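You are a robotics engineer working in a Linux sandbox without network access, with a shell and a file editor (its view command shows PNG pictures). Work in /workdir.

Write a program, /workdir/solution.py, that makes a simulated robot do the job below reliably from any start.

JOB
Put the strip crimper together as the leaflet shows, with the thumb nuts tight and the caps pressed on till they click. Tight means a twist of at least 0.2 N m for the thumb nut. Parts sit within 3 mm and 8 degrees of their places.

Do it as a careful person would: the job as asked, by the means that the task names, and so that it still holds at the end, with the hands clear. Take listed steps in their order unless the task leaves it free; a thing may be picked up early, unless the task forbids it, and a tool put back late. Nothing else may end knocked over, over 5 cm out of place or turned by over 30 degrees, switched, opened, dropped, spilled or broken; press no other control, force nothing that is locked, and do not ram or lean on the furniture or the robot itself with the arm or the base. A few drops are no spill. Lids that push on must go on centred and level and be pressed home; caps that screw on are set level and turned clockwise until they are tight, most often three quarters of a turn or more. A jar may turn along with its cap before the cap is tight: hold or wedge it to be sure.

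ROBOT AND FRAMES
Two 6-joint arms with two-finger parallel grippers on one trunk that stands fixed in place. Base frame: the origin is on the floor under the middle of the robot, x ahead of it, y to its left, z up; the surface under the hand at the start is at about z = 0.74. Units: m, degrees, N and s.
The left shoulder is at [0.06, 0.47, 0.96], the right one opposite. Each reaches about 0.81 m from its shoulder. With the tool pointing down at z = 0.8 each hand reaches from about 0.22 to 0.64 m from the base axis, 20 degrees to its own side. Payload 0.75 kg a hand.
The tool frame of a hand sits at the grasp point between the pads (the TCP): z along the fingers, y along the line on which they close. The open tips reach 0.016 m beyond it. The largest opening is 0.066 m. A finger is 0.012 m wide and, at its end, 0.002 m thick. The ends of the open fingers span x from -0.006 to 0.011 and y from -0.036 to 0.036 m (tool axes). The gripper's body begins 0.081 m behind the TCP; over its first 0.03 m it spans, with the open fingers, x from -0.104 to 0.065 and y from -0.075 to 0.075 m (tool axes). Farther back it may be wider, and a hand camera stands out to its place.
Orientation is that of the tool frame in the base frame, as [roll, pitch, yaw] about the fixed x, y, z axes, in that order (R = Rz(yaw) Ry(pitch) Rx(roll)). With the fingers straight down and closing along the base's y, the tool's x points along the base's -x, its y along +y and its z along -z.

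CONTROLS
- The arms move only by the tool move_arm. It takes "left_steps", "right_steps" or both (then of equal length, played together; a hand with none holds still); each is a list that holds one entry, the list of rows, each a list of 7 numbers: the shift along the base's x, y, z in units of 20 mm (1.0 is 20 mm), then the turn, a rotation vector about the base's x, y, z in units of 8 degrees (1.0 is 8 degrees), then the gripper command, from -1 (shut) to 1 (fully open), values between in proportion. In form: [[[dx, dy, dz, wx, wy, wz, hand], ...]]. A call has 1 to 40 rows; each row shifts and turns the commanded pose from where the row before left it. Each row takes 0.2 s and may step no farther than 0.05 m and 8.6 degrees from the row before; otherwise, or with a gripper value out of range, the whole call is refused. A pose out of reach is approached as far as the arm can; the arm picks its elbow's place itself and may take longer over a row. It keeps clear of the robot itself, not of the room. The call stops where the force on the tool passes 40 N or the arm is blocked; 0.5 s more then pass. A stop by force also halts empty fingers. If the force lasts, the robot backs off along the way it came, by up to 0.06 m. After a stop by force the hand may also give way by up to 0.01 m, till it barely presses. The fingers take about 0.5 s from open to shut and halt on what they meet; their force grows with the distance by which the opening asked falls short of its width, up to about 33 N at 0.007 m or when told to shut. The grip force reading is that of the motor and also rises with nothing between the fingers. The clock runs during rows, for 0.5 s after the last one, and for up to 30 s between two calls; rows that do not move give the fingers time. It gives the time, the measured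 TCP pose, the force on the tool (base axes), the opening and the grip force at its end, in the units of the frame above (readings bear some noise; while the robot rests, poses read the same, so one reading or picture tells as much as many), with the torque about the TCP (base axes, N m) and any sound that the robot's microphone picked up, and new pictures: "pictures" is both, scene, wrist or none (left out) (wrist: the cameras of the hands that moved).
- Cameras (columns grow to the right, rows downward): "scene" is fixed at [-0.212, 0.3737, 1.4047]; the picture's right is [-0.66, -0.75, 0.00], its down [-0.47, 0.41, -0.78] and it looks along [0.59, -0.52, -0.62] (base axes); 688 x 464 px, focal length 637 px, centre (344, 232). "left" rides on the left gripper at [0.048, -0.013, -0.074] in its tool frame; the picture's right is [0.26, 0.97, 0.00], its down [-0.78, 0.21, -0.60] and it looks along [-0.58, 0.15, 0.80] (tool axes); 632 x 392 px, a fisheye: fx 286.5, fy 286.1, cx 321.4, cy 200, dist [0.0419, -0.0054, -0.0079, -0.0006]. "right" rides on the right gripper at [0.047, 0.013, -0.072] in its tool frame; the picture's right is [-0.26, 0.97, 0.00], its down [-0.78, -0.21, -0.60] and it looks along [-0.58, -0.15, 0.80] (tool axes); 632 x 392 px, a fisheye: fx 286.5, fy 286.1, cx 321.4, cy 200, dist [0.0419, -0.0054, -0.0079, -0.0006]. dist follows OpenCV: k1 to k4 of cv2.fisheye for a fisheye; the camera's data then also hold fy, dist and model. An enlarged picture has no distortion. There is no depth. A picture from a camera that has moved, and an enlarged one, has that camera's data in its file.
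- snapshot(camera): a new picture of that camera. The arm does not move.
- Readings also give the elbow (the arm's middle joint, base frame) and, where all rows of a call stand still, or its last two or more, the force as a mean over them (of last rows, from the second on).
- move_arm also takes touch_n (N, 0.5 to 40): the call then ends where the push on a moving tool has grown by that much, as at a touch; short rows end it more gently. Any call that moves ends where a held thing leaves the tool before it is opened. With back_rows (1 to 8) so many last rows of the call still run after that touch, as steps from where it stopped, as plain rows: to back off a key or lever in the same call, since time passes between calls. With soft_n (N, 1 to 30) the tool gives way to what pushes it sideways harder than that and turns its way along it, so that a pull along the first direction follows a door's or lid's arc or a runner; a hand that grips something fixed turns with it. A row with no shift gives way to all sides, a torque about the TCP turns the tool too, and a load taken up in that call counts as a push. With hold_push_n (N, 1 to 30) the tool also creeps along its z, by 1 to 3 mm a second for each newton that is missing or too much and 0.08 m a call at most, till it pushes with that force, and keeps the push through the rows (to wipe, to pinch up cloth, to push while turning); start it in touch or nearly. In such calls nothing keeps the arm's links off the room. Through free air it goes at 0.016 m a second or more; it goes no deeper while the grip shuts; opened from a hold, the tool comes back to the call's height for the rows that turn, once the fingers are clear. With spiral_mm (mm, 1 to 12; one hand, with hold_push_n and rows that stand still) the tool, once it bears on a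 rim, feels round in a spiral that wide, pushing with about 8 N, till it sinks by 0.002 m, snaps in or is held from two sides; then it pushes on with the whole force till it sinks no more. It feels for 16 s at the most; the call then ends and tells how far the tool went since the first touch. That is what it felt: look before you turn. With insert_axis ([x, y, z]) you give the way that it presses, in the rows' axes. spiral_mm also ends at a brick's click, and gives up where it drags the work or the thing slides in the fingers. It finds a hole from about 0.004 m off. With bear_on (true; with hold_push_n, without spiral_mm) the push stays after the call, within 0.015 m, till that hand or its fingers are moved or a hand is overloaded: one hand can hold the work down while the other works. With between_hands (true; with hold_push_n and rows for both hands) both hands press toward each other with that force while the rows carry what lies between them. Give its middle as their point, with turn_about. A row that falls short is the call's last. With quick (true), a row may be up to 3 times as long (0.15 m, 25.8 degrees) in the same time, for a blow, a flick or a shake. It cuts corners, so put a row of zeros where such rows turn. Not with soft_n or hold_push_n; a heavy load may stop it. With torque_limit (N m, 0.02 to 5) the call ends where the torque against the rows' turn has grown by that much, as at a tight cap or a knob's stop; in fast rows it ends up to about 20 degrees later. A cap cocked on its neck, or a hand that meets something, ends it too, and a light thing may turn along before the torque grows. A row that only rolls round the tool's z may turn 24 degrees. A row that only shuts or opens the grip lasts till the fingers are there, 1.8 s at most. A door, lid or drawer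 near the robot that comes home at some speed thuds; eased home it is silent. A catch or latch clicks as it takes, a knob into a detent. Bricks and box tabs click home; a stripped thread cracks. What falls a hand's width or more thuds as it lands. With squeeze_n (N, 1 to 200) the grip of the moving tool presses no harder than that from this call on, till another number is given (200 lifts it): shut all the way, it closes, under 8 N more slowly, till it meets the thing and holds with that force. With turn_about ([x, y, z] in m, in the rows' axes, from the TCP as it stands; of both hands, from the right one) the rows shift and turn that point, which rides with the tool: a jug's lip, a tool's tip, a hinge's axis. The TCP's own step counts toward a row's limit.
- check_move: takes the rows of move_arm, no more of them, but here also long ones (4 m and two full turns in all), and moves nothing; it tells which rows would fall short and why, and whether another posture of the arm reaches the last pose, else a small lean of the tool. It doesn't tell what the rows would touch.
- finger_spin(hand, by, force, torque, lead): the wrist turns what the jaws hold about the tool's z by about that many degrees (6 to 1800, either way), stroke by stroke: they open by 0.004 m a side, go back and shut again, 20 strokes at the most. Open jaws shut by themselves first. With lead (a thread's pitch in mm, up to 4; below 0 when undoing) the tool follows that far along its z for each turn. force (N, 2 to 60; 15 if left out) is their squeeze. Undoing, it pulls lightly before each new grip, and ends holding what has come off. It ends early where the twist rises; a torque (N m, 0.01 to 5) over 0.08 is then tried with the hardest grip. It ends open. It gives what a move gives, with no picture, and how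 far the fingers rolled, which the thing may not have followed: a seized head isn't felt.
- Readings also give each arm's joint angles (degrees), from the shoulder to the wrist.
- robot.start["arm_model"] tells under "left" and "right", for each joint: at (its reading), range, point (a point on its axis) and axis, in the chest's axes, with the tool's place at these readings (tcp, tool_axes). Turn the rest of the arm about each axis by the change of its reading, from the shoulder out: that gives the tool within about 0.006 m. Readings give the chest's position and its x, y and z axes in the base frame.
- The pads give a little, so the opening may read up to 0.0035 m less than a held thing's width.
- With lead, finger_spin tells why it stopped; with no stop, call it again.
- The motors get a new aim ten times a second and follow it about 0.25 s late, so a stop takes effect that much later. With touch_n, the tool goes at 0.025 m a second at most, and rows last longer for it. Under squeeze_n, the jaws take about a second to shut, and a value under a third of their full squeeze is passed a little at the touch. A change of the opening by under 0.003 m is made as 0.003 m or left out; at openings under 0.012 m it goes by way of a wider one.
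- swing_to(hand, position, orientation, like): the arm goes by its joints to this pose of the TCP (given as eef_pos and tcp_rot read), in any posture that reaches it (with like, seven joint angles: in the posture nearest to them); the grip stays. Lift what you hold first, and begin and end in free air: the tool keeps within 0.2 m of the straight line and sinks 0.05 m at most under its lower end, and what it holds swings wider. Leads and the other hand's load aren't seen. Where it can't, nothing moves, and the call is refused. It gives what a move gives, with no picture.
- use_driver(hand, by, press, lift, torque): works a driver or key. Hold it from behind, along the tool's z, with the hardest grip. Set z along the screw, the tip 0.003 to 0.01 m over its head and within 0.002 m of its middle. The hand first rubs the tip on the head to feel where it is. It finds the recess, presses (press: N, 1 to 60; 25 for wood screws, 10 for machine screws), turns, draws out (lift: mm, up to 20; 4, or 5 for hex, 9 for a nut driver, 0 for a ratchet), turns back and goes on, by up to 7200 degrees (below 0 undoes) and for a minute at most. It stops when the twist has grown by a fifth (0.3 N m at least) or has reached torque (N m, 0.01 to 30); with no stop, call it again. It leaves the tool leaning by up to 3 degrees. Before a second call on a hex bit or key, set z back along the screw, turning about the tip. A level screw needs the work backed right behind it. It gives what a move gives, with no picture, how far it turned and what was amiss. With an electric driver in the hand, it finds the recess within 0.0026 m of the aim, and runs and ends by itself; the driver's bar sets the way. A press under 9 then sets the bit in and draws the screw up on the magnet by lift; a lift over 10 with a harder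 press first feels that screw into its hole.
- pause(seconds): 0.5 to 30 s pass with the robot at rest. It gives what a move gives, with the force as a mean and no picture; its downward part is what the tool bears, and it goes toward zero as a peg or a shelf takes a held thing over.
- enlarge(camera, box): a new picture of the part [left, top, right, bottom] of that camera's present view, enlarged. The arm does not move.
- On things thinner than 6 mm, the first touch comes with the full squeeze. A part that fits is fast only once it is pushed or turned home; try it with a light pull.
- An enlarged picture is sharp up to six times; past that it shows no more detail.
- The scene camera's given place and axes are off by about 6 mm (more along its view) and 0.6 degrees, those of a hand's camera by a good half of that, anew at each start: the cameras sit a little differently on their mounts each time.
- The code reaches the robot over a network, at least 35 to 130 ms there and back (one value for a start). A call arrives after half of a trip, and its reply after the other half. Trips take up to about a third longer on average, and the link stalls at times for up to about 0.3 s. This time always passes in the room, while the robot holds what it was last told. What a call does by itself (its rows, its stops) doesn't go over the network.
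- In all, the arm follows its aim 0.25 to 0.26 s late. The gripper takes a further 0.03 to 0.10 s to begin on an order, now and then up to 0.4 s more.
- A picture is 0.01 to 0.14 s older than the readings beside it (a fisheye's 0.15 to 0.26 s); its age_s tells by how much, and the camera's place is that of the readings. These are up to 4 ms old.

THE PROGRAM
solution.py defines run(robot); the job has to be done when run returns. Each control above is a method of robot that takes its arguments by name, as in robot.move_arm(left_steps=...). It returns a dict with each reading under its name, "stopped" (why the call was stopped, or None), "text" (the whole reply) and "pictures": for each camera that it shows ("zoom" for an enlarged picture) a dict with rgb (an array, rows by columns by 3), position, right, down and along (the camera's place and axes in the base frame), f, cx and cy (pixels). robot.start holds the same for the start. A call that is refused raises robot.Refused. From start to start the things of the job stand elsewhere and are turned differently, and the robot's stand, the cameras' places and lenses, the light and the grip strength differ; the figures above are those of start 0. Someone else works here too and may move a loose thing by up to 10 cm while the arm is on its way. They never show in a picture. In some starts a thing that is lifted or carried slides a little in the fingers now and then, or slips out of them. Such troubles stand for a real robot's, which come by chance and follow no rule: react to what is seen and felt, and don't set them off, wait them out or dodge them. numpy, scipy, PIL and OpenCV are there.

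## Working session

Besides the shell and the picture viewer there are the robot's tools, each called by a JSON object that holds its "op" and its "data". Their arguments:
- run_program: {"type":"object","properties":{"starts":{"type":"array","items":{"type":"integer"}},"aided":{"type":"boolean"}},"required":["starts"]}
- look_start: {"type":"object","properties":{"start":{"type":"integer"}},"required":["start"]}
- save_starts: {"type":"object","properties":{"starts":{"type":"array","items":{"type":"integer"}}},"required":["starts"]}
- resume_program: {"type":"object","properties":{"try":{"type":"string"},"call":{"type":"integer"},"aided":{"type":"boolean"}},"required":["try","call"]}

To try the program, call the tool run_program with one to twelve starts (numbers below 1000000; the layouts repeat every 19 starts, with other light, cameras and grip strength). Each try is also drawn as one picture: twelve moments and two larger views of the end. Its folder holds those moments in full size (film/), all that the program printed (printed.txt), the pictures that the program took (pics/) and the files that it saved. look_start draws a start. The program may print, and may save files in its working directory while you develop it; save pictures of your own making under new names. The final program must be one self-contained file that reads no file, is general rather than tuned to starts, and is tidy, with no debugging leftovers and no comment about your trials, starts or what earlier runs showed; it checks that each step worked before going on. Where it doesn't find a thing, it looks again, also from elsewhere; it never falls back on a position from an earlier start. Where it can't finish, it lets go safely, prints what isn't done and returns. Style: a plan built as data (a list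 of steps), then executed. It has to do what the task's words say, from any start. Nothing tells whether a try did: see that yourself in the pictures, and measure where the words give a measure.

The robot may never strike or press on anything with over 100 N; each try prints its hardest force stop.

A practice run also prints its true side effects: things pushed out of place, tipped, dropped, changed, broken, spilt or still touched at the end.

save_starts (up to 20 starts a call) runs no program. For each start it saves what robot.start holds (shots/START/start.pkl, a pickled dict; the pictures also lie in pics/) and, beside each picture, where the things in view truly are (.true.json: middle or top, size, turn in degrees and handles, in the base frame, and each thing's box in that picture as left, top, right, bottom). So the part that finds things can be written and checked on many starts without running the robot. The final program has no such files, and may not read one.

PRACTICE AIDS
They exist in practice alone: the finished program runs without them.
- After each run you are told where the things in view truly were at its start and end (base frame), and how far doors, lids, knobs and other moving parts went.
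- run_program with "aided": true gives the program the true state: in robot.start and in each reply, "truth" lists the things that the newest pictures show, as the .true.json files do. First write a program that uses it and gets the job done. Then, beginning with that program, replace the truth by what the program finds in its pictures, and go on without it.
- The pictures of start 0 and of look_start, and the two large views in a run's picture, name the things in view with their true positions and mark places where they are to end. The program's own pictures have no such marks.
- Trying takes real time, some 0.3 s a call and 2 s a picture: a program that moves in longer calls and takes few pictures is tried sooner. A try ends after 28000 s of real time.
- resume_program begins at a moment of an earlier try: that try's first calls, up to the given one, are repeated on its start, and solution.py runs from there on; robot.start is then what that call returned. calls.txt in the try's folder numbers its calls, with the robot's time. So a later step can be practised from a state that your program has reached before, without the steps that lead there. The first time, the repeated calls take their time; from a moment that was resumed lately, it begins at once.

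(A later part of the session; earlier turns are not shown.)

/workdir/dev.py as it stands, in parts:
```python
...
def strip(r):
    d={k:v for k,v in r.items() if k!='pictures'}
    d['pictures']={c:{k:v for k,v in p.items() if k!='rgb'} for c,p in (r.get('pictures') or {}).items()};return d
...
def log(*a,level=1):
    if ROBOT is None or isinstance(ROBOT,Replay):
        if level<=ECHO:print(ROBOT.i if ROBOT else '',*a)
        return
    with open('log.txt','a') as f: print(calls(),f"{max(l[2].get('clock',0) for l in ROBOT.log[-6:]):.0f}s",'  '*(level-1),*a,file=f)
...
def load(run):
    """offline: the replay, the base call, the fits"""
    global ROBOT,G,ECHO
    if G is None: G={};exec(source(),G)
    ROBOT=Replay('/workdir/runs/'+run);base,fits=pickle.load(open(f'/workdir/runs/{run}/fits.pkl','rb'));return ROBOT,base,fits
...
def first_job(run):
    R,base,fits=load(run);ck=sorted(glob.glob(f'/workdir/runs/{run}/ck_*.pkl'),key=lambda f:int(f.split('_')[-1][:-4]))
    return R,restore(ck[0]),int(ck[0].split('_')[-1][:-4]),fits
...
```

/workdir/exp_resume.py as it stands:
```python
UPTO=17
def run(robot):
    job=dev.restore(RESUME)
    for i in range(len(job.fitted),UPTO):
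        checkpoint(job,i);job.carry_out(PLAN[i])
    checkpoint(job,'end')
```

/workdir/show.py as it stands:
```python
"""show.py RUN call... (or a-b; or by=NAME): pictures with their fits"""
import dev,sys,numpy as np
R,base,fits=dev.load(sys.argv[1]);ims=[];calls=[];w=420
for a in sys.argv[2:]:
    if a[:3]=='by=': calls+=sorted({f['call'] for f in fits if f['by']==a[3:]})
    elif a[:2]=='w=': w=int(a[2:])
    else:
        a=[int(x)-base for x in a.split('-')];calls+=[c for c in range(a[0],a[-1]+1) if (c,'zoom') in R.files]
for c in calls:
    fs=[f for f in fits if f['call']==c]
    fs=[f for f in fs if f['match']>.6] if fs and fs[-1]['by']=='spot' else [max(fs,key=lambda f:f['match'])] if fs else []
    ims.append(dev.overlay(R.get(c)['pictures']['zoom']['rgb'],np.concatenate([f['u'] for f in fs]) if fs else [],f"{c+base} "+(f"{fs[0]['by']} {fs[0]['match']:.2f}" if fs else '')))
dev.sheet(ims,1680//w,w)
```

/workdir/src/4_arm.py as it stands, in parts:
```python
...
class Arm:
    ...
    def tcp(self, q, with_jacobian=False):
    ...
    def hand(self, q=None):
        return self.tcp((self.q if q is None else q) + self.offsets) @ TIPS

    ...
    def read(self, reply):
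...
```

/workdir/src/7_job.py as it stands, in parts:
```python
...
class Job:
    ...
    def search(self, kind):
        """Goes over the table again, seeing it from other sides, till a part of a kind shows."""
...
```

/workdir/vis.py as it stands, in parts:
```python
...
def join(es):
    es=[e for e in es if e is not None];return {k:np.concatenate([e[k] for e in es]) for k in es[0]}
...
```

```bash
cd /workdir && cat > tmp/chk13.py <<'E'
import re,glob,collections
cnt=collections.Counter()
for f in sorted(glob.glob('/workdir/runs/01[79]_*/log.txt')+glob.glob('/workdir/runs/02[34]_*/log.txt')):
    kind=None;first=False
    for l in open(f):
        m=re.search(r' grasp (\w+( \w+)?) (left|right)',l)
        if m: kind=m[1];first=True;cnt[kind]+=1
        m=re.search(r' held (\S+) \d+ moved \[(.*?)\]',l)
        if m:
            v=[float(x) for x in m[2].split()]
            if max(map(abs,v[3:]))>2.2 or max(map(abs,v[:2]))>5: print(f.split('/')[-2],l.split()[0],kind,'first' if first else '',m[1],v)
            first=False
print(cnt)
E
python3 tmp/chk13.py
```

```text
017_start0 92 spacer sleeve first 0.94 [0.4, -0.2, 0.0, 1.8, 2.9, 3.8]
017_start0 523 green cap first 1 [-0.2, -1.1, 0.0, -0.2, -0.1, 2.4]
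017_start0 707 thumb nut  0.96 [-1.5, 0.7, -1.4, -1.7, -0.5, 4.8]
017_start0 777 thumb nut  0.97 [-0.2, 0.3, 2.1, -1.2, -0.2, 4.9]
017_start0 848 thumb nut  0.95 [0.2, 0.7, 4.9, -2.0, -0.3, 5.2]
017_start0 909 thumb nut  0.97 [-0.2, 0.4, -2.3, -1.3, -0.6, 4.7]
017_start0 972 thumb nut  0.96 [0.4, 0.3, -2.2, -1.3, 0.3, 5.1]
017_start0 1034 thumb nut  0.96 [0.1, 0.5, -0.1, -0.9, -0.5, 6.1]
017_start1 806 thumb nut  0.97 [0.0, 0.0, 2.1, 0.1, -0.2, 5.1]
017_start1 893 thumb nut  0.96 [0.1, -0.6, -3.5, 0.5, -1.1, 4.9]
017_start1 994 thumb nut  0.98 [0.5, -0.3, -0.1, 1.1, -1.9, 4.9]
017_start1 1108 thumb nut  0.98 [-0.5, -0.3, 0.0, 0.2, -1.1, 5.4]
017_start1 1194 thumb nut  0.99 [0.0, -0.2, -0.5, 0.2, -0.6, 6.1]
017_start15 146 steel bush first 0.87 [0.1, -0.4, -0.0, 1.9, 1.6, 2.3]
017_start15 863 thumb nut  0.96 [-0.1, -0.0, -1.5, 0.4, -0.3, 5.2]
017_start15 919 thumb nut  0.97 [-0.3, -0.3, 0.3, 0.6, -1.4, 6.4]
017_start15 984 thumb nut  0.95 [-0.2, 0.1, 3.5, 0.5, -1.3, 6.5]
017_start15 1038 thumb nut  0.96 [-0.0, 0.1, 2.4, -1.4, -0.5, 7.1]
017_start15 1100 thumb nut  0.95 [-0.4, 1.1, -2.2, 0.2, -0.7, 7.4]
017_start15 1110 thumb nut  0.97 [-0.1, 0.2, -1.4, 0.3, -0.7, 4.2]
017_start16 164 bronze collar first 0.93 [-0.4, -0.3, 0.0, 0.6, -0.4, -2.5]
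017_start16 247 bronze collar  0.96 [0.0, 0.0, 0.0, 0.0, -0.0, -3.1]
017_start16 272 plain roller first 0.99 [-0.1, 0.2, -0.0, -0.2, -0.2, -6.1]
017_start16 298 driving roller first 0.9 [0.1, 0.2, -0.2, -0.8, 0.3, -2.5]
017_start16 689 thumb nut  0.93 [-0.6, 0.6, 4.5, -0.6, -0.0, 5.2]
017_start16 751 thumb nut  0.94 [-0.4, -0.4, 4.4, 0.1, -0.3, 4.8]
017_start16 845 thumb nut  0.94 [-0.1, -0.5, 2.0, 0.1, -0.2, 6.5]
017_start16 911 thumb nut  0.92 [-0.1, 0.5, 0.3, -0.2, 0.1, 7.3]
017_start16 979 thumb nut  0.95 [0.6, 0.2, -1.3, -0.6, 0.5, 4.0]
017_start16 1040 thumb nut  0.92 [-0.3, 0.2, 4.7, -0.1, 0.3, 5.4]
017_start3 299 plain roller first 0.99 [0.2, -0.0, 0.2, 0.2, 0.9, -2.5]
017_start3 367 driving roller first 0.88 [-0.8, 0.2, 0.2, 0.2, -0.5, -7.3]
017_start5 270 plain roller first 0.98 [0.0, 0.2, -0.2, -0.1, -0.1, -4.3]
017_start7 663 thumb nut  0.92 [-0.4, 0.1, 3.1, 0.4, -0.9, 5.3]
017_start7 716 thumb nut  0.92 [0.1, 0.6, -4.2, -0.5, 0.4, 5.0]
017_start7 765 thumb nut  0.93 [0.0, 0.4, 0.6, -0.3, 0.2, 6.6]
017_start7 832 thumb nut  0.92 [-0.0, 0.1, 2.1, -0.8, 0.7, 5.9]
017_start7 883 thumb nut  0.92 [-0.0, 0.2, -2.2, -0.5, 0.4, 5.1]
017_start8 501 bridge plate first 0.99 [0.1, -0.2, -0.3, 0.0, 0.1, -4.1]
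017_start8 656 thumb nut  0.96 [0.0, -0.3, -0.8, 1.1, -1.7, 7.5]
017_start8 787 thumb nut  0.94 [-0.1, 0.2, 2.4, -1.5, -1.0, 5.5]
019_start201 313 plain roller first 0.97 [0.4, -0.1, -0.1, -0.4, 0.7, -4.0]
019_start202 273 plain roller first 0.99 [-0.1, -0.1, -0.0, 0.8, 0.7, 2.6]
019_start202 597 thumb nut first 0.95 [-1.4, -0.4, -0.4, 1.6, -0.3, 2.9]
019_start202 615 thumb nut first 0.93 [0.0, -0.7, 0.2, 0.7, 0.3, 2.8]
019_start203 250 bronze collar first 0.91 [0.2, -0.5, 0.0, 0.8, -0.2, -2.8]
019_start203 304 plain roller first 0.99 [0.5, -0.2, 1.1, 0.6, 0.0, -3.3]
019_start203 546 green cap first 1 [1.1, 0.1, -0.0, 0.2, -0.1, 2.3]
019_start203 807 thumb nut first 0.97 [-0.3, 0.0, 0.0, 0.1, -0.2, 2.4]
019_start207 519 green cap first 1 [0.3, 0.2, 0.0, 1.7, -1.3, 3.0]
019_start208 249 bronze collar first 0.9 [0.5, -0.6, 0.0, 1.3, 0.1, 2.3]
023_start209 491 thumb nut first 1 [0.1, -0.2, -0.2, 0.7, 0.7, 2.4]
023_start209 509 thumb nut first 1 [0.1, -0.4, -0.1, 0.8, 1.0, 2.7]
023_start213 117 spacer sleeve first 0.97 [0.2, -0.3, 0.0, 1.1, 2.2, 3.9]
023_start213 203 bronze collar first 1.0 [-0.3, 0.2, -0.0, 0.8, 0.2, -2.3]
023_start217 961 thumb nut first 1 [0.8, 0.9, -0.3, 1.1, 2.2, 4.1]
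023_start218 217 bronze collar first 0.96 [0.0, -0.8, 0.0, 0.5, 0.1, -2.7]
023_start218 1125 knob  0.97 [8.3, 0.3, 0.2, -0.1, 1.8, 0.6]
023_start218 1133 knob  0.98 [5.1, -0.1, 0.0, 0.0, 1.0, 0.6]
023_start219 92 spacer sleeve first 0.92 [-0.0, -0.1, 0.0, 0.8, -0.6, 2.5]
024_start231 629 thumb nut first 1 [0.0, -0.0, -0.0, 1.5, 2.6, 3.8]
024_start233 154 steel bush first 1 [0.2, 0.1, 0.0, 0.1, 1.0, 2.8]
024_start233 240 plain roller first 0.96 [-0.2, 0.1, 0.1, 0.2, 0.5, 2.5]
024_start239 828 thumb nut first 1 [0.3, -0.1, 0.0, 1.2, 2.6, 4.3]
024_start241 318 plain roller first 0.98 [0.0, -0.0, -0.1, -0.2, 0.3, -5.4]
024_start241 337 plain roller first 0.98 [-0.0, 0.2, 0.1, -0.0, 0.1, -4.8]
024_start241 1001 thumb nut first 1 [0.3, 0.2, -0.0, 0.8, 1.0, 2.8]
024_start242 297 plain roller first 0.98 [-0.4, 0.1, -0.2, -0.2, -0.5, -8.3]
024_start242 324 driving roller first 0.95 [-0.1, -0.0, -0.2, -0.0, -0.2, -4.6]
024_start242 385 guide roller first 0.92 [0.3, -0.2, 0.0, 1.4, 2.4, 3.8]
Counter({'thumb nut': 249, 'green cap': 142, 'guide roller': 131, 'spacer sleeve': 128, 'bronze collar': 106, 'steel bush': 86, 'plain roller': 79, 'bridge plate': 43, 'driving roller': 42, 'knob': 25, 'red cap': 24})
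```

```bash
cd /workdir && cat > tmp/chk14.py <<'E'
import sys;sys.path.insert(0,'/workdir')
import pickle,numpy as np
for run,c in [('017_start16',548),('017_start8',463),('017_start8',601),('017_start8',701),('023_start213',878),('023_start218',534),('024_start242',536),('024_start326',522),('019_start207',496)]:
    L=pickle.load(open(f'/workdir/runs/{run}/log.pkl','rb'))
    print('==',run)
    for i in range(c-3,c+2):
        n,kw,r=L[i]
        side='left' if 'left_steps' in kw or kw.get('hand')=='left' else 'right'
        rows=kw.get(side+'_steps',[[]])[0]
        print(i,n,len(rows),np.round(np.sum(rows,0)[:3]*20) if rows else '',r.get('clock'),r.get(side+'_eef_pos'),r.get(side+'_opening'),r.get(side+'_grasp_force'),r.get('heard'),(r.get('stopped') or '')[:20])
E
python3 tmp/chk14.py
```

```text
== 017_start16
545 move_arm 2 [-1.  0.  6.] 717.7 [0.3056, -0.0512, 0.767] 0.037 0.1 None 
546 move_arm 5 [-1.  0.  0.] 719.3 [0.306, -0.0515, 0.7671] 0.0248 29.1 None 
547 move_arm 4 [ 2.  2. 28.] 720.8 [0.306, -0.0512, 0.7867] 0.0248 29.4 None 
548 move_arm 5 [-2. -3. 92.] 723.1 [0.3053, -0.0521, 0.8777] 0.0 22.2 thud stopped in row 5 (ri
549 move_arm 5 [ 0.  0. 20.] 724.8 [0.3042, -0.0542, 0.8858] 0.0 22.7 None 
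== 017_start8
460 move_arm 3 [ 0. -1. -9.] 573.1 [0.5104, -0.5292, 0.7703] 0.051 0.0 None 
461 move_arm 5 [4. 0. 7.] 574.7 [0.5105, -0.5292, 0.7702] 0.0393 28.6 None 
462 move_arm 4 [ 4. -0. 27.] 576.1 [0.5092, -0.5292, 0.7857] 0.0393 28.9 None 
463 move_arm 5 [-4.  1. 85.] 577.9 [0.509, -0.5288, 0.8629] 0.0 20.1 None stopped in row 4 (ri
464 move_arm 5 [ 0.  0. 20.] 579.4 [0.5059, -0.5284, 0.8726] 0.0 20.5 None 
== 017_start8
598 move_arm 3 [ -2.  -1. -16.] 874.8 [0.5211, -0.0403, 0.7772] 0.0369 0.1 None 
599 move_arm 4 [ 3.  3. -7.] 876.2 [0.5206, -0.0402, 0.7654] 0.0369 0.1 None 
600 move_arm 5 [ 1. -1.  6.] 877.7 [0.5205, -0.0403, 0.7656] 0.0247 28.9 None 
601 move_arm 4 [-1. -0. 26.] 879.6 [0.5188, -0.0421, 0.7792] 0.0 22.5 None stopped in row 4 (ri
602 move_arm 5 [-9. -2. 18.] 881.2 [0.5107, -0.0447, 0.7862] 0.0 22.2 None 
== 017_start8
698 move_arm 3 [ -0.   0. -11.] 993.0 [0.3551, -0.1655, 0.7625] 0.0364 0.0 None 
699 move_arm 5 [5. 3. 8.] 994.6 [0.3547, -0.1654, 0.7626] 0.0247 28.8 None 
700 move_arm 4 [ 2.  3. 29.] 996.0 [0.3546, -0.1656, 0.784] 0.0247 29.2 None 
701 move_arm 5 [-4. -2. 95.] 998.0 [0.3539, -0.1653, 0.8802] 0.0 22.9 None stopped in row 5 (ri
702 move_arm 5 [-0. -0. 20.] 999.5 [0.3519, -0.1676, 0.8899] 0.0 22.8 None 
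== 023_start213
875 move_arm 2 [ 5. -4.  8.] 1195.4 [0.3746, 0.3091, 0.7614] 0.0368 0.0 None 
876 move_arm 5 [-2.  2. -3.] 1197.0 [0.3741, 0.3095, 0.7618] 0.0248 33.2 None 
877 move_arm 4 [ 3. -1. 25.] 1198.4 [0.3734, 0.3111, 0.7805] 0.0248 32.8 None 
878 move_arm 5 [-1.  5. 96.] 1200.5 [0.3753, 0.3134, 0.8777] 0.0 25.8 None stopped in row 5 (le
879 swing_to 0  1201.2 [0.376, 0.3143, 0.8778] 0.0 26.1 None 
== 023_start218
531 move_arm 3 [-0.  0. -9.] 699.8 [0.4932, -0.4652, 0.7706] 0.051 0.0 None 
532 move_arm 5 [4. 0. 8.] 701.5 [0.493, -0.4653, 0.7706] 0.0394 25.9 None 
533 move_arm 4 [ 3. -0. 28.] 703.0 [0.4922, -0.4652, 0.7885] 0.0394 25.6 None 
534 move_arm 5 [-4. -0. 83.] 705.0 [0.4917, -0.467, 0.8721] 0.0 18.3 None stopped in row 5 (ri
535 swing_to 0  705.9 [0.491, -0.4673, 0.8721] 0.0 18.3 None 
== 024_start242
533 move_arm 2 [-4.  2. -1.] 657.0 [0.4492, -0.4109, 0.7704] 0.0507 0.0 None 
534 move_arm 5 [ 4. -1.  6.] 658.6 [0.4487, -0.4109, 0.7703] 0.0393 32.9 None 
535 move_arm 4 [ 3.  1. 27.] 659.9 [0.4478, -0.4106, 0.7905] 0.0393 33.0 None 
536 move_arm 5 [-4.  1. 84.] 662.0 [0.4469, -0.4094, 0.875] 0.0 25.6 None stopped in row 5 (ri
537 swing_to 0  662.8 [0.4468, -0.4095, 0.875] 0.0 25.6 None 
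== 024_start326
519 move_arm 5 [4. 0. 9.] 682.2 [0.5599, -0.525, 0.773] 0.0392 26.3 None 
520 move_arm 4 [ 3. -1. 29.] 683.6 [0.5601, -0.5246, 0.7909] 0.0392 26.1 None 
521 move_arm 5 [-3. -1. 81.] 685.3 [0.5606, -0.526, 0.8701] 0.0392 26.0 None 
522 move_arm 9 [-103.  282.  -16.] 687.9 [0.4646, -0.2625, 0.8733] 0.0 20.7 None stopped in row 8 (ri
523 swing_to 0  688.8 [0.4645, -0.2624, 0.8733] 0.0 20.2 None 
== 019_start207
493 move_arm 2 [-0.  0. -0.] 629.2 [0.4165, -0.614, 0.7619] 0.0271 0.6 None 
494 move_arm 5 [ 3. -1.  6.] 630.8 [0.4166, -0.6135, 0.7621] 0.0182 33.1 None 
495 move_arm 4 [ 3. -1. 27.] 632.3 [0.4148, -0.6139, 0.7776] 0.0182 32.9 None 
496 move_arm 5 [-5. -2. 95.] 634.0 [0.4121, -0.6158, 0.8732] 0.0191 32.8 None 
497 move_arm 12 [ 23. 419. -13.] 637.0 [0.4404, -0.2012, 0.8713] 0.0 25.5 thud 
```

```bash
cd /workdir; cat build.py; ls exp_* 2>/dev/null
```

```text
"""python3 build.py [exp_file] -> solution.py with the recording harness; python3 build.py final -> the bare program"""
import sys,dev
s=dev.source()
if sys.argv[1:]==['final']:
    s=''.join(l for l in s.splitlines(True) if not l.rstrip().endswith('#D'))
else:
    args=sys.argv[1:]
    if args[:1]==['resume']:
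        s+=f'\nRESUME={"/workdir/runs/"+args[1]+"/ck_"+args[2]+".pkl"!r};dev.BASE_CALLS={args[2]}\n'+open('exp_resume.py').read();args=args[3:]
    for f in args: s+='\n'+(f if '=' in f else open(f).read())+'\n'
    s="import sys as _s;_s.path.insert(0,'/workdir');import dev\n"+s+'''
_run=run
def run(robot):
    robot=dev.ROBOT=dev.Rec(robot);dev.G=globals();dev.hook()
    try: _run(robot)
    except Exception as e:
        import traceback;dev.log(traceback.format_exc());print('CRASH',repr(e)[:100])
    finally: dev.save_all()
'''
open('/workdir/solution.py','w').write(s)
exp_a.py
exp_b.py
exp_collect.py
exp_keep.py
exp_resume.py
exp_screw.py
```

```bash
cd /workdir && cat tmp/chk8.py; python3 tmp/chk8.py 024 2>&1 | cut -c1-200; grep -E "twists|stroke True|shut " runs/024_start233/log.txt | awk '$1>860 && $1<925' | cut -c1-200
```

```text
import sys;sys.path.insert(0,'/workdir')
import dev,numpy as np,glob,os,re
for d in sorted(glob.glob('/workdir/runs/%s_*'%sys.argv[1])):
    R,base,fits=dev.load(os.path.basename(d))
    free=[];out=[];n=0
    for l in open(d+'/log.txt'):
        w=l.split()
        if len(w)>3 and w[2]=='stroke':
            c=int(w[0]);n+=1
            if w[3]=='False' and re.search(r'\[\]',l): free.append(R.log[c][2]['right_moment'][2])
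            last=re.findall(r'\[([^\]]*)\]',l)
        if len(w)>3 and w[2]=='===' and n:
            out.append(f"n{n} free {np.mean(free) if free else 0:.2f}±{np.std(free) if free else 0:.2f} z{float(last[0].split()[2]):.1f} tw[{' '.join(last[2].split())}]");free=[];n=0
    print(os.path.basename(d),' | '.join(out))
024_start231 n9 free 0.08±0.04 z40.6 tw[0.37] | n9 free 0.07±0.09 z40.7 tw[0.35] | n10 free 0.01±0.05 z41.9 tw[0.27 0.33]
024_start233 n9 free 0.03±0.03 z40.9 tw[0.35] | n13 free 0.02±0.05 z41.1 tw[0.22 0.23 0.21 0.22 0.24] | n9 free 0.02±0.05 z40.8 tw[0.35]
024_start234 n9 free 0.07±0.03 z41.0 tw[0.31] | n11 free 0.04±0.03 z41.6 tw[0.2 0.22 0.27] | n11 free 0.07±0.03 z41.4 tw[0.2 0.2 0.24]
024_start235 n9 free -0.01±0.03 z40.4 tw[0.38] | n10 free 0.04±0.05 z40.6 tw[0.27 0.28] | n9 free 0.06±0.03 z40.5 tw[0.35]
024_start239 n10 free 0.01±0.04 z41.5 tw[0.27 0.32] | n9 free 0.06±0.03 z40.8 tw[0.35] | n9 free 0.05±0.02 z41.2 tw[0.34]
024_start241 n9 free 0.01±0.03 z41.3 tw[0.33] | n9 free 0.02±0.05 z41.1 tw[0.32] | n10 free 0.04±0.04 z41.3 tw[0.27 0.24]
024_start242 n10 free 0.03±0.04 z40.7 tw[0.28 0.32] | n9 free 0.03±0.05 z41.0 tw[0.34] | n9 free -0.01±0.03 z41.0 tw[0.33]
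024_start243 n9 free 0.05±0.04 z40.4 tw[0.34] | n9 free 0.09±0.03 z40.6 tw[0.3] | n9 free 0.02±0.04 z40.6 tw[0.31]
024_start246 n9 free 0.04±0.03 z41.1 tw[0.37] | n9 free 0.03±0.02 z40.9 tw[0.33]
024_start303 n9 free 0.04±0.04 z40.9 tw[0.36] | n9 free 0.02±0.02 z40.9 tw[0.37] | n10 free 0.04±0.05 z41.0 tw[0.21 0.27]
024_start326 
024_start338 n9 free 0.05±0.06 z40.3 tw[0.33] | n10 free 0.03±0.05 z40.6 tw[0.27 0.29]
873 1125s  twists [0.1, 0.25, 0.16, 0.21, 0.19, 0.16, 0.13, 0.1, 0.05, 0.11, 0.09, 0.16, 0.15, 0.11, 0.17]
873 1125s  stroke True [-1.2 -4.8 41.1] [-0.6 -1.1  0.4] [0.22 0.23 0.21] 
881 1134s  shut [-0.  -0.4 -0.3] opening 0.0247 28.9
896 1146s  twists [0.1, 0.22, 0.22, 0.22, 0.17, 0.17, 0.16, 0.18, 0.15, 0.11, 0.11, 0.05, 0.11, 0.13, 0.16]
896 1146s  stroke True [-1.3 -5.  41.2] [ 4.3  2.1 -0.3] [0.22 0.23 0.21 0.22] 
904 1155s  shut [ 0.4  0.3 -0.5] opening 0.0247 28.8
919 1167s  twists [0.1, 0.28, 0.21, 0.24, 0.18, 0.18, 0.19, 0.26, 0.11, 0.14, 0.09, 0.05, 0.11, 0.11, 0.17]
919 1167s  stroke True [-1.  -4.6 41.1] [ 1.4  0.6 -3.6] [0.22 0.23 0.21 0.22 0.24] 
```

```bash
cd /workdir && cat > tmp/chk15.py <<'E'
import sys;sys.path.insert(0,'/workdir')
import dev,numpy as np,glob,os,re
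for run in sys.argv[1:]:
    R,job,end,fits=dev.first_job(run);G=dev.G;arm=job.right
    print('=====',run)
    for l in open(f'/workdir/runs/{run}/log.txt'):
        w=l.split()
        if len(w)>3 and w[2]=='===' and 'nut' in l: print(l.strip())
        if len(w)>3 and w[2]=='twists':
            c=int(w[0]);n=len(w)-3
            P=[];Q=[];F=[]
            for i in range(c-n,c+1):
                arm.read(R.log[i][2]);P.append(arm.tcp(arm.q+arm.offsets)[:3,3]);Q.append(arm.q[5]);F.append(arm.force)
            P=(np.array(P)-P[0])*1e3;Q=np.degrees(np.array(Q)-Q[0])
            print(c,'grip',R.log[c][2]['right_grasp_force'],'op',R.log[c-n][2]['right_opening'],R.log[c][2]['right_opening'],'yaw',round(np.degrees(G['heading'](arm.hand()))))
            print('   tw ',' '.join(f'{R.log[i][2]["right_moment"][2]:5.2f}' for i in range(c-n+1,c+1)))
            print('   lag',' '.join(f'{2+1.2*k-Q[k+1]:5.2f}' for k in range(n)))
            print('   dxy',' '.join(f'{np.hypot(*p[:2]):5.1f}' for p in P[1:]),P[-1].round(1))
E
python3 tmp/chk15.py 024_start233 024_start234 | cut -c1-150
```

```text
===== 024_start233
486 638s  === step 12 thumb nut
639 grip 29.1 op 0.0245 0.0245 yaw 18
   tw   0.13  0.24  0.34  0.28  0.35  0.33  0.37
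   lag  2.01  2.80  2.70  2.81  3.31  2.88  3.32
   dxy   0.1   0.0   0.1   0.2   0.2   0.3   0.1 [-0.1  0.   0.1]
644 843s  === step 13 thumb nut
827 grip 28.7 op 0.025 0.0245 yaw 17
   tw   0.09  0.20  0.21  0.14  0.16  0.11  0.06  0.16  0.15  0.15  0.15  0.16  0.21  0.25  0.21
   lag  2.15  2.20  2.18  2.17  2.11  1.69  1.95  1.73  2.02  1.97  1.94  2.01  2.49  2.21  2.71
   dxy   0.1   0.1   0.1   0.1   0.2   0.2   0.2   0.3   0.3   0.4   0.4   0.5   0.5   0.8   0.8 [-0.8  0.   0. ]
850 grip 29.5 op 0.025 0.0245 yaw 17
   tw   0.12  0.19  0.20  0.15  0.14  0.12  0.12  0.10  0.10  0.09  0.10  0.15  0.19  0.26  0.23
   lag  2.00  2.30  2.24  2.33  2.11  1.79  1.95  1.80  1.80  1.68  1.76  1.55  2.04  2.52  2.39
   dxy   0.0   0.1   0.1   0.1   0.1   0.1   0.1   0.1   0.1   0.1   0.1   0.1   0.1   0.1   0.1 [ 0.  -0.1  0.1]
873 grip 29.4 op 0.025 0.0245 yaw 16
   tw   0.10  0.25  0.16  0.21  0.19  0.16  0.13  0.10  0.05  0.11  0.09  0.16  0.15  0.11  0.17
   lag  2.00  3.00  2.55  2.40  2.50  2.33  1.82  1.89  1.76  1.75  1.83  1.89  1.87  2.12  2.14
   dxy   0.0   0.0   0.0   0.0   0.0   0.0   0.0   0.1   0.1   0.1   0.1   0.2   0.3   0.5   0.4 [-0.4 -0.1  0.3]
896 grip 29.0 op 0.0247 0.0247 yaw 16
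   tw   0.10  0.22  0.22  0.22  0.17  0.17  0.16  0.18  0.15  0.11  0.11  0.05  0.11  0.13  0.16
   lag  1.86  2.86  2.71  2.61  2.53  2.48  1.94  1.71  1.83  1.83  1.62  1.73  1.57  1.78  1.67
   dxy   0.0   0.0   0.1   0.1   0.2   0.4   0.5   0.4   0.2   0.4   0.5   0.3   0.4   0.4   0.5 [-0.5  0.   0.2]
919 grip 28.8 op 0.0247 0.0245 yaw 15
   tw   0.10  0.28  0.21  0.24  0.18  0.18  0.19  0.26  0.11  0.14  0.09  0.05  0.11  0.11  0.17
   lag  1.99  2.56  2.32  2.07  2.28  2.23  1.79  2.53  2.29  1.78  1.86  1.67  1.76  2.04  1.84
   dxy   0.1   0.0   0.0   0.1   0.0   0.1   0.2   0.1   0.2   0.3   0.3   0.1   0.1   0.1   0.1 [ 0.  -0.1  0.3]
932 1183s  === step 14 thumb nut
1094 grip 28.6 op 0.0245 0.0247 yaw 2
   tw   0.22  0.26  0.32  0.38  0.29  0.37
   lag  1.70  1.85  1.80  2.44  2.01  2.44
   dxy   0.0   0.0   0.2   0.2   0.4   0.5 [0.5 0.1 0. ]
===== 024_start234
568 727s  === step 12 thumb nut
740 grip 21.9 op 0.0247 0.0247 yaw 11
   tw   0.30  0.28  0.27  0.23  0.26  0.27  0.24  0.25  0.21  0.22  0.23  0.26  0.26  0.32  0.36
   lag  1.59  1.79  1.40  1.37  1.36  1.30  1.47  1.42  1.57  1.38  1.37  1.57  1.58  1.89  1.57
   dxy   0.1   0.2   0.4   0.2   0.4   0.6   0.6   0.3   0.4   0.3   0.4   0.5   0.4   0.4   0.6 [-0.5  0.2  0.3]
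745 949s  === step 13 thumb nut
898 grip 22.2 op 0.0247 0.0247 yaw 16
   tw   0.20  0.19  0.18  0.20  0.13  0.19  0.12  0.06  0.07  0.13  0.19  0.20  0.18  0.22  0.19
   lag  1.37  1.17  1.63  1.30  1.22  1.28  1.30  0.98  0.99  0.78  1.18  1.38  1.54  1.50  1.48
   dxy   0.0   0.0   0.0   0.1   0.3   0.5   0.6   0.3   0.5   0.2   0.2   0.3   0.3   0.4   0.2 [ 0.2 -0.   0.1]
924 grip 22.1 op 0.0245 0.0245 yaw 16
   tw   0.24  0.21  0.20  0.21  0.18  0.17  0.21  0.16  0.16  0.19  0.21  0.19  0.17  0.18  0.23
   lag  1.67  1.87  1.67  1.72  1.79  1.17  1.44  1.34  1.37  1.17  1.26  1.22  1.38  1.27  1.48
   dxy   0.0   0.1   0.1   0.1   0.1   0.1   0.1   0.1   0.1   0.1   0.0   0.0   0.1   0.1   0.2 [0.2 0.1 0.3]
947 grip 22.2 op 0.0245 0.0247 yaw 16
   tw   0.23  0.29  0.27  0.26  0.22  0.26  0.21  0.23  0.20  0.17  0.17  0.16  0.09  0.18  0.20
   lag  1.60  1.89  1.62  1.66  1.93  1.70  0.97  1.48  1.36  1.19  0.97  1.17  1.09  1.29  1.34
   dxy   0.1   0.2   0.5   0.7   0.5   0.5   1.0   0.9   0.6   1.0   0.6   0.7   0.6   0.6   0.6 [-0.6  0.   0.3]
952 1200s  === step 14 thumb nut
1113 grip 21.7 op 0.0251 0.0245 yaw 1
   tw   0.20  0.20  0.15  0.13  0.19  0.14  0.12  0.10  0.16  0.11  0.17  0.10  0.19  0.21  0.21
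   lag  1.09  1.08  0.98  0.82  1.01  1.11  0.91  0.74  0.84  0.62  0.92  0.45  0.86  1.05  1.35
   dxy   0.1   0.1   0.1   0.1   0.1   0.1   0.1   0.1   0.1   0.1   0.1   0.1   0.2   0.2   0.2 [0.2 0.1 0.4]
1136 grip 22.0 op 0.0251 0.0245 yaw 1
   tw   0.17  0.19  0.21  0.20  0.20  0.15  0.12  0.14  0.07  0.07  0.10  0.14  0.13  0.15  0.16
   lag  1.60  1.40  1.45  1.46  1.36  1.21  0.91  0.62  0.69  0.90  1.00  1.03  1.23  1.24  1.42
   dxy   0.0   0.1   0.1   0.3   0.3   0.3   0.4   0.5   0.5   0.6   0.7   0.7   0.8   0.8   0.8 [ 0.8 -0.2  0.2]
1161 grip 22.0 op 0.0249 0.0247 yaw 0
   tw   0.24  0.21  0.27  0.23  0.23  0.19  0.20  0.13  0.14  0.12  0.11  0.13  0.08  0.08  0.15
   lag  1.80  1.59  1.38  1.59  1.23  1.33  1.43  1.24  0.86  1.07  0.97  0.78  0.50  0.90  0.89
   dxy   0.0   0.0   0.1   0.0   0.0   0.1   0.1   0.2   0.2   0.3   0.4   0.1   0.3   0.4   0.4 [ 0.4 -0.2  0.4]
```

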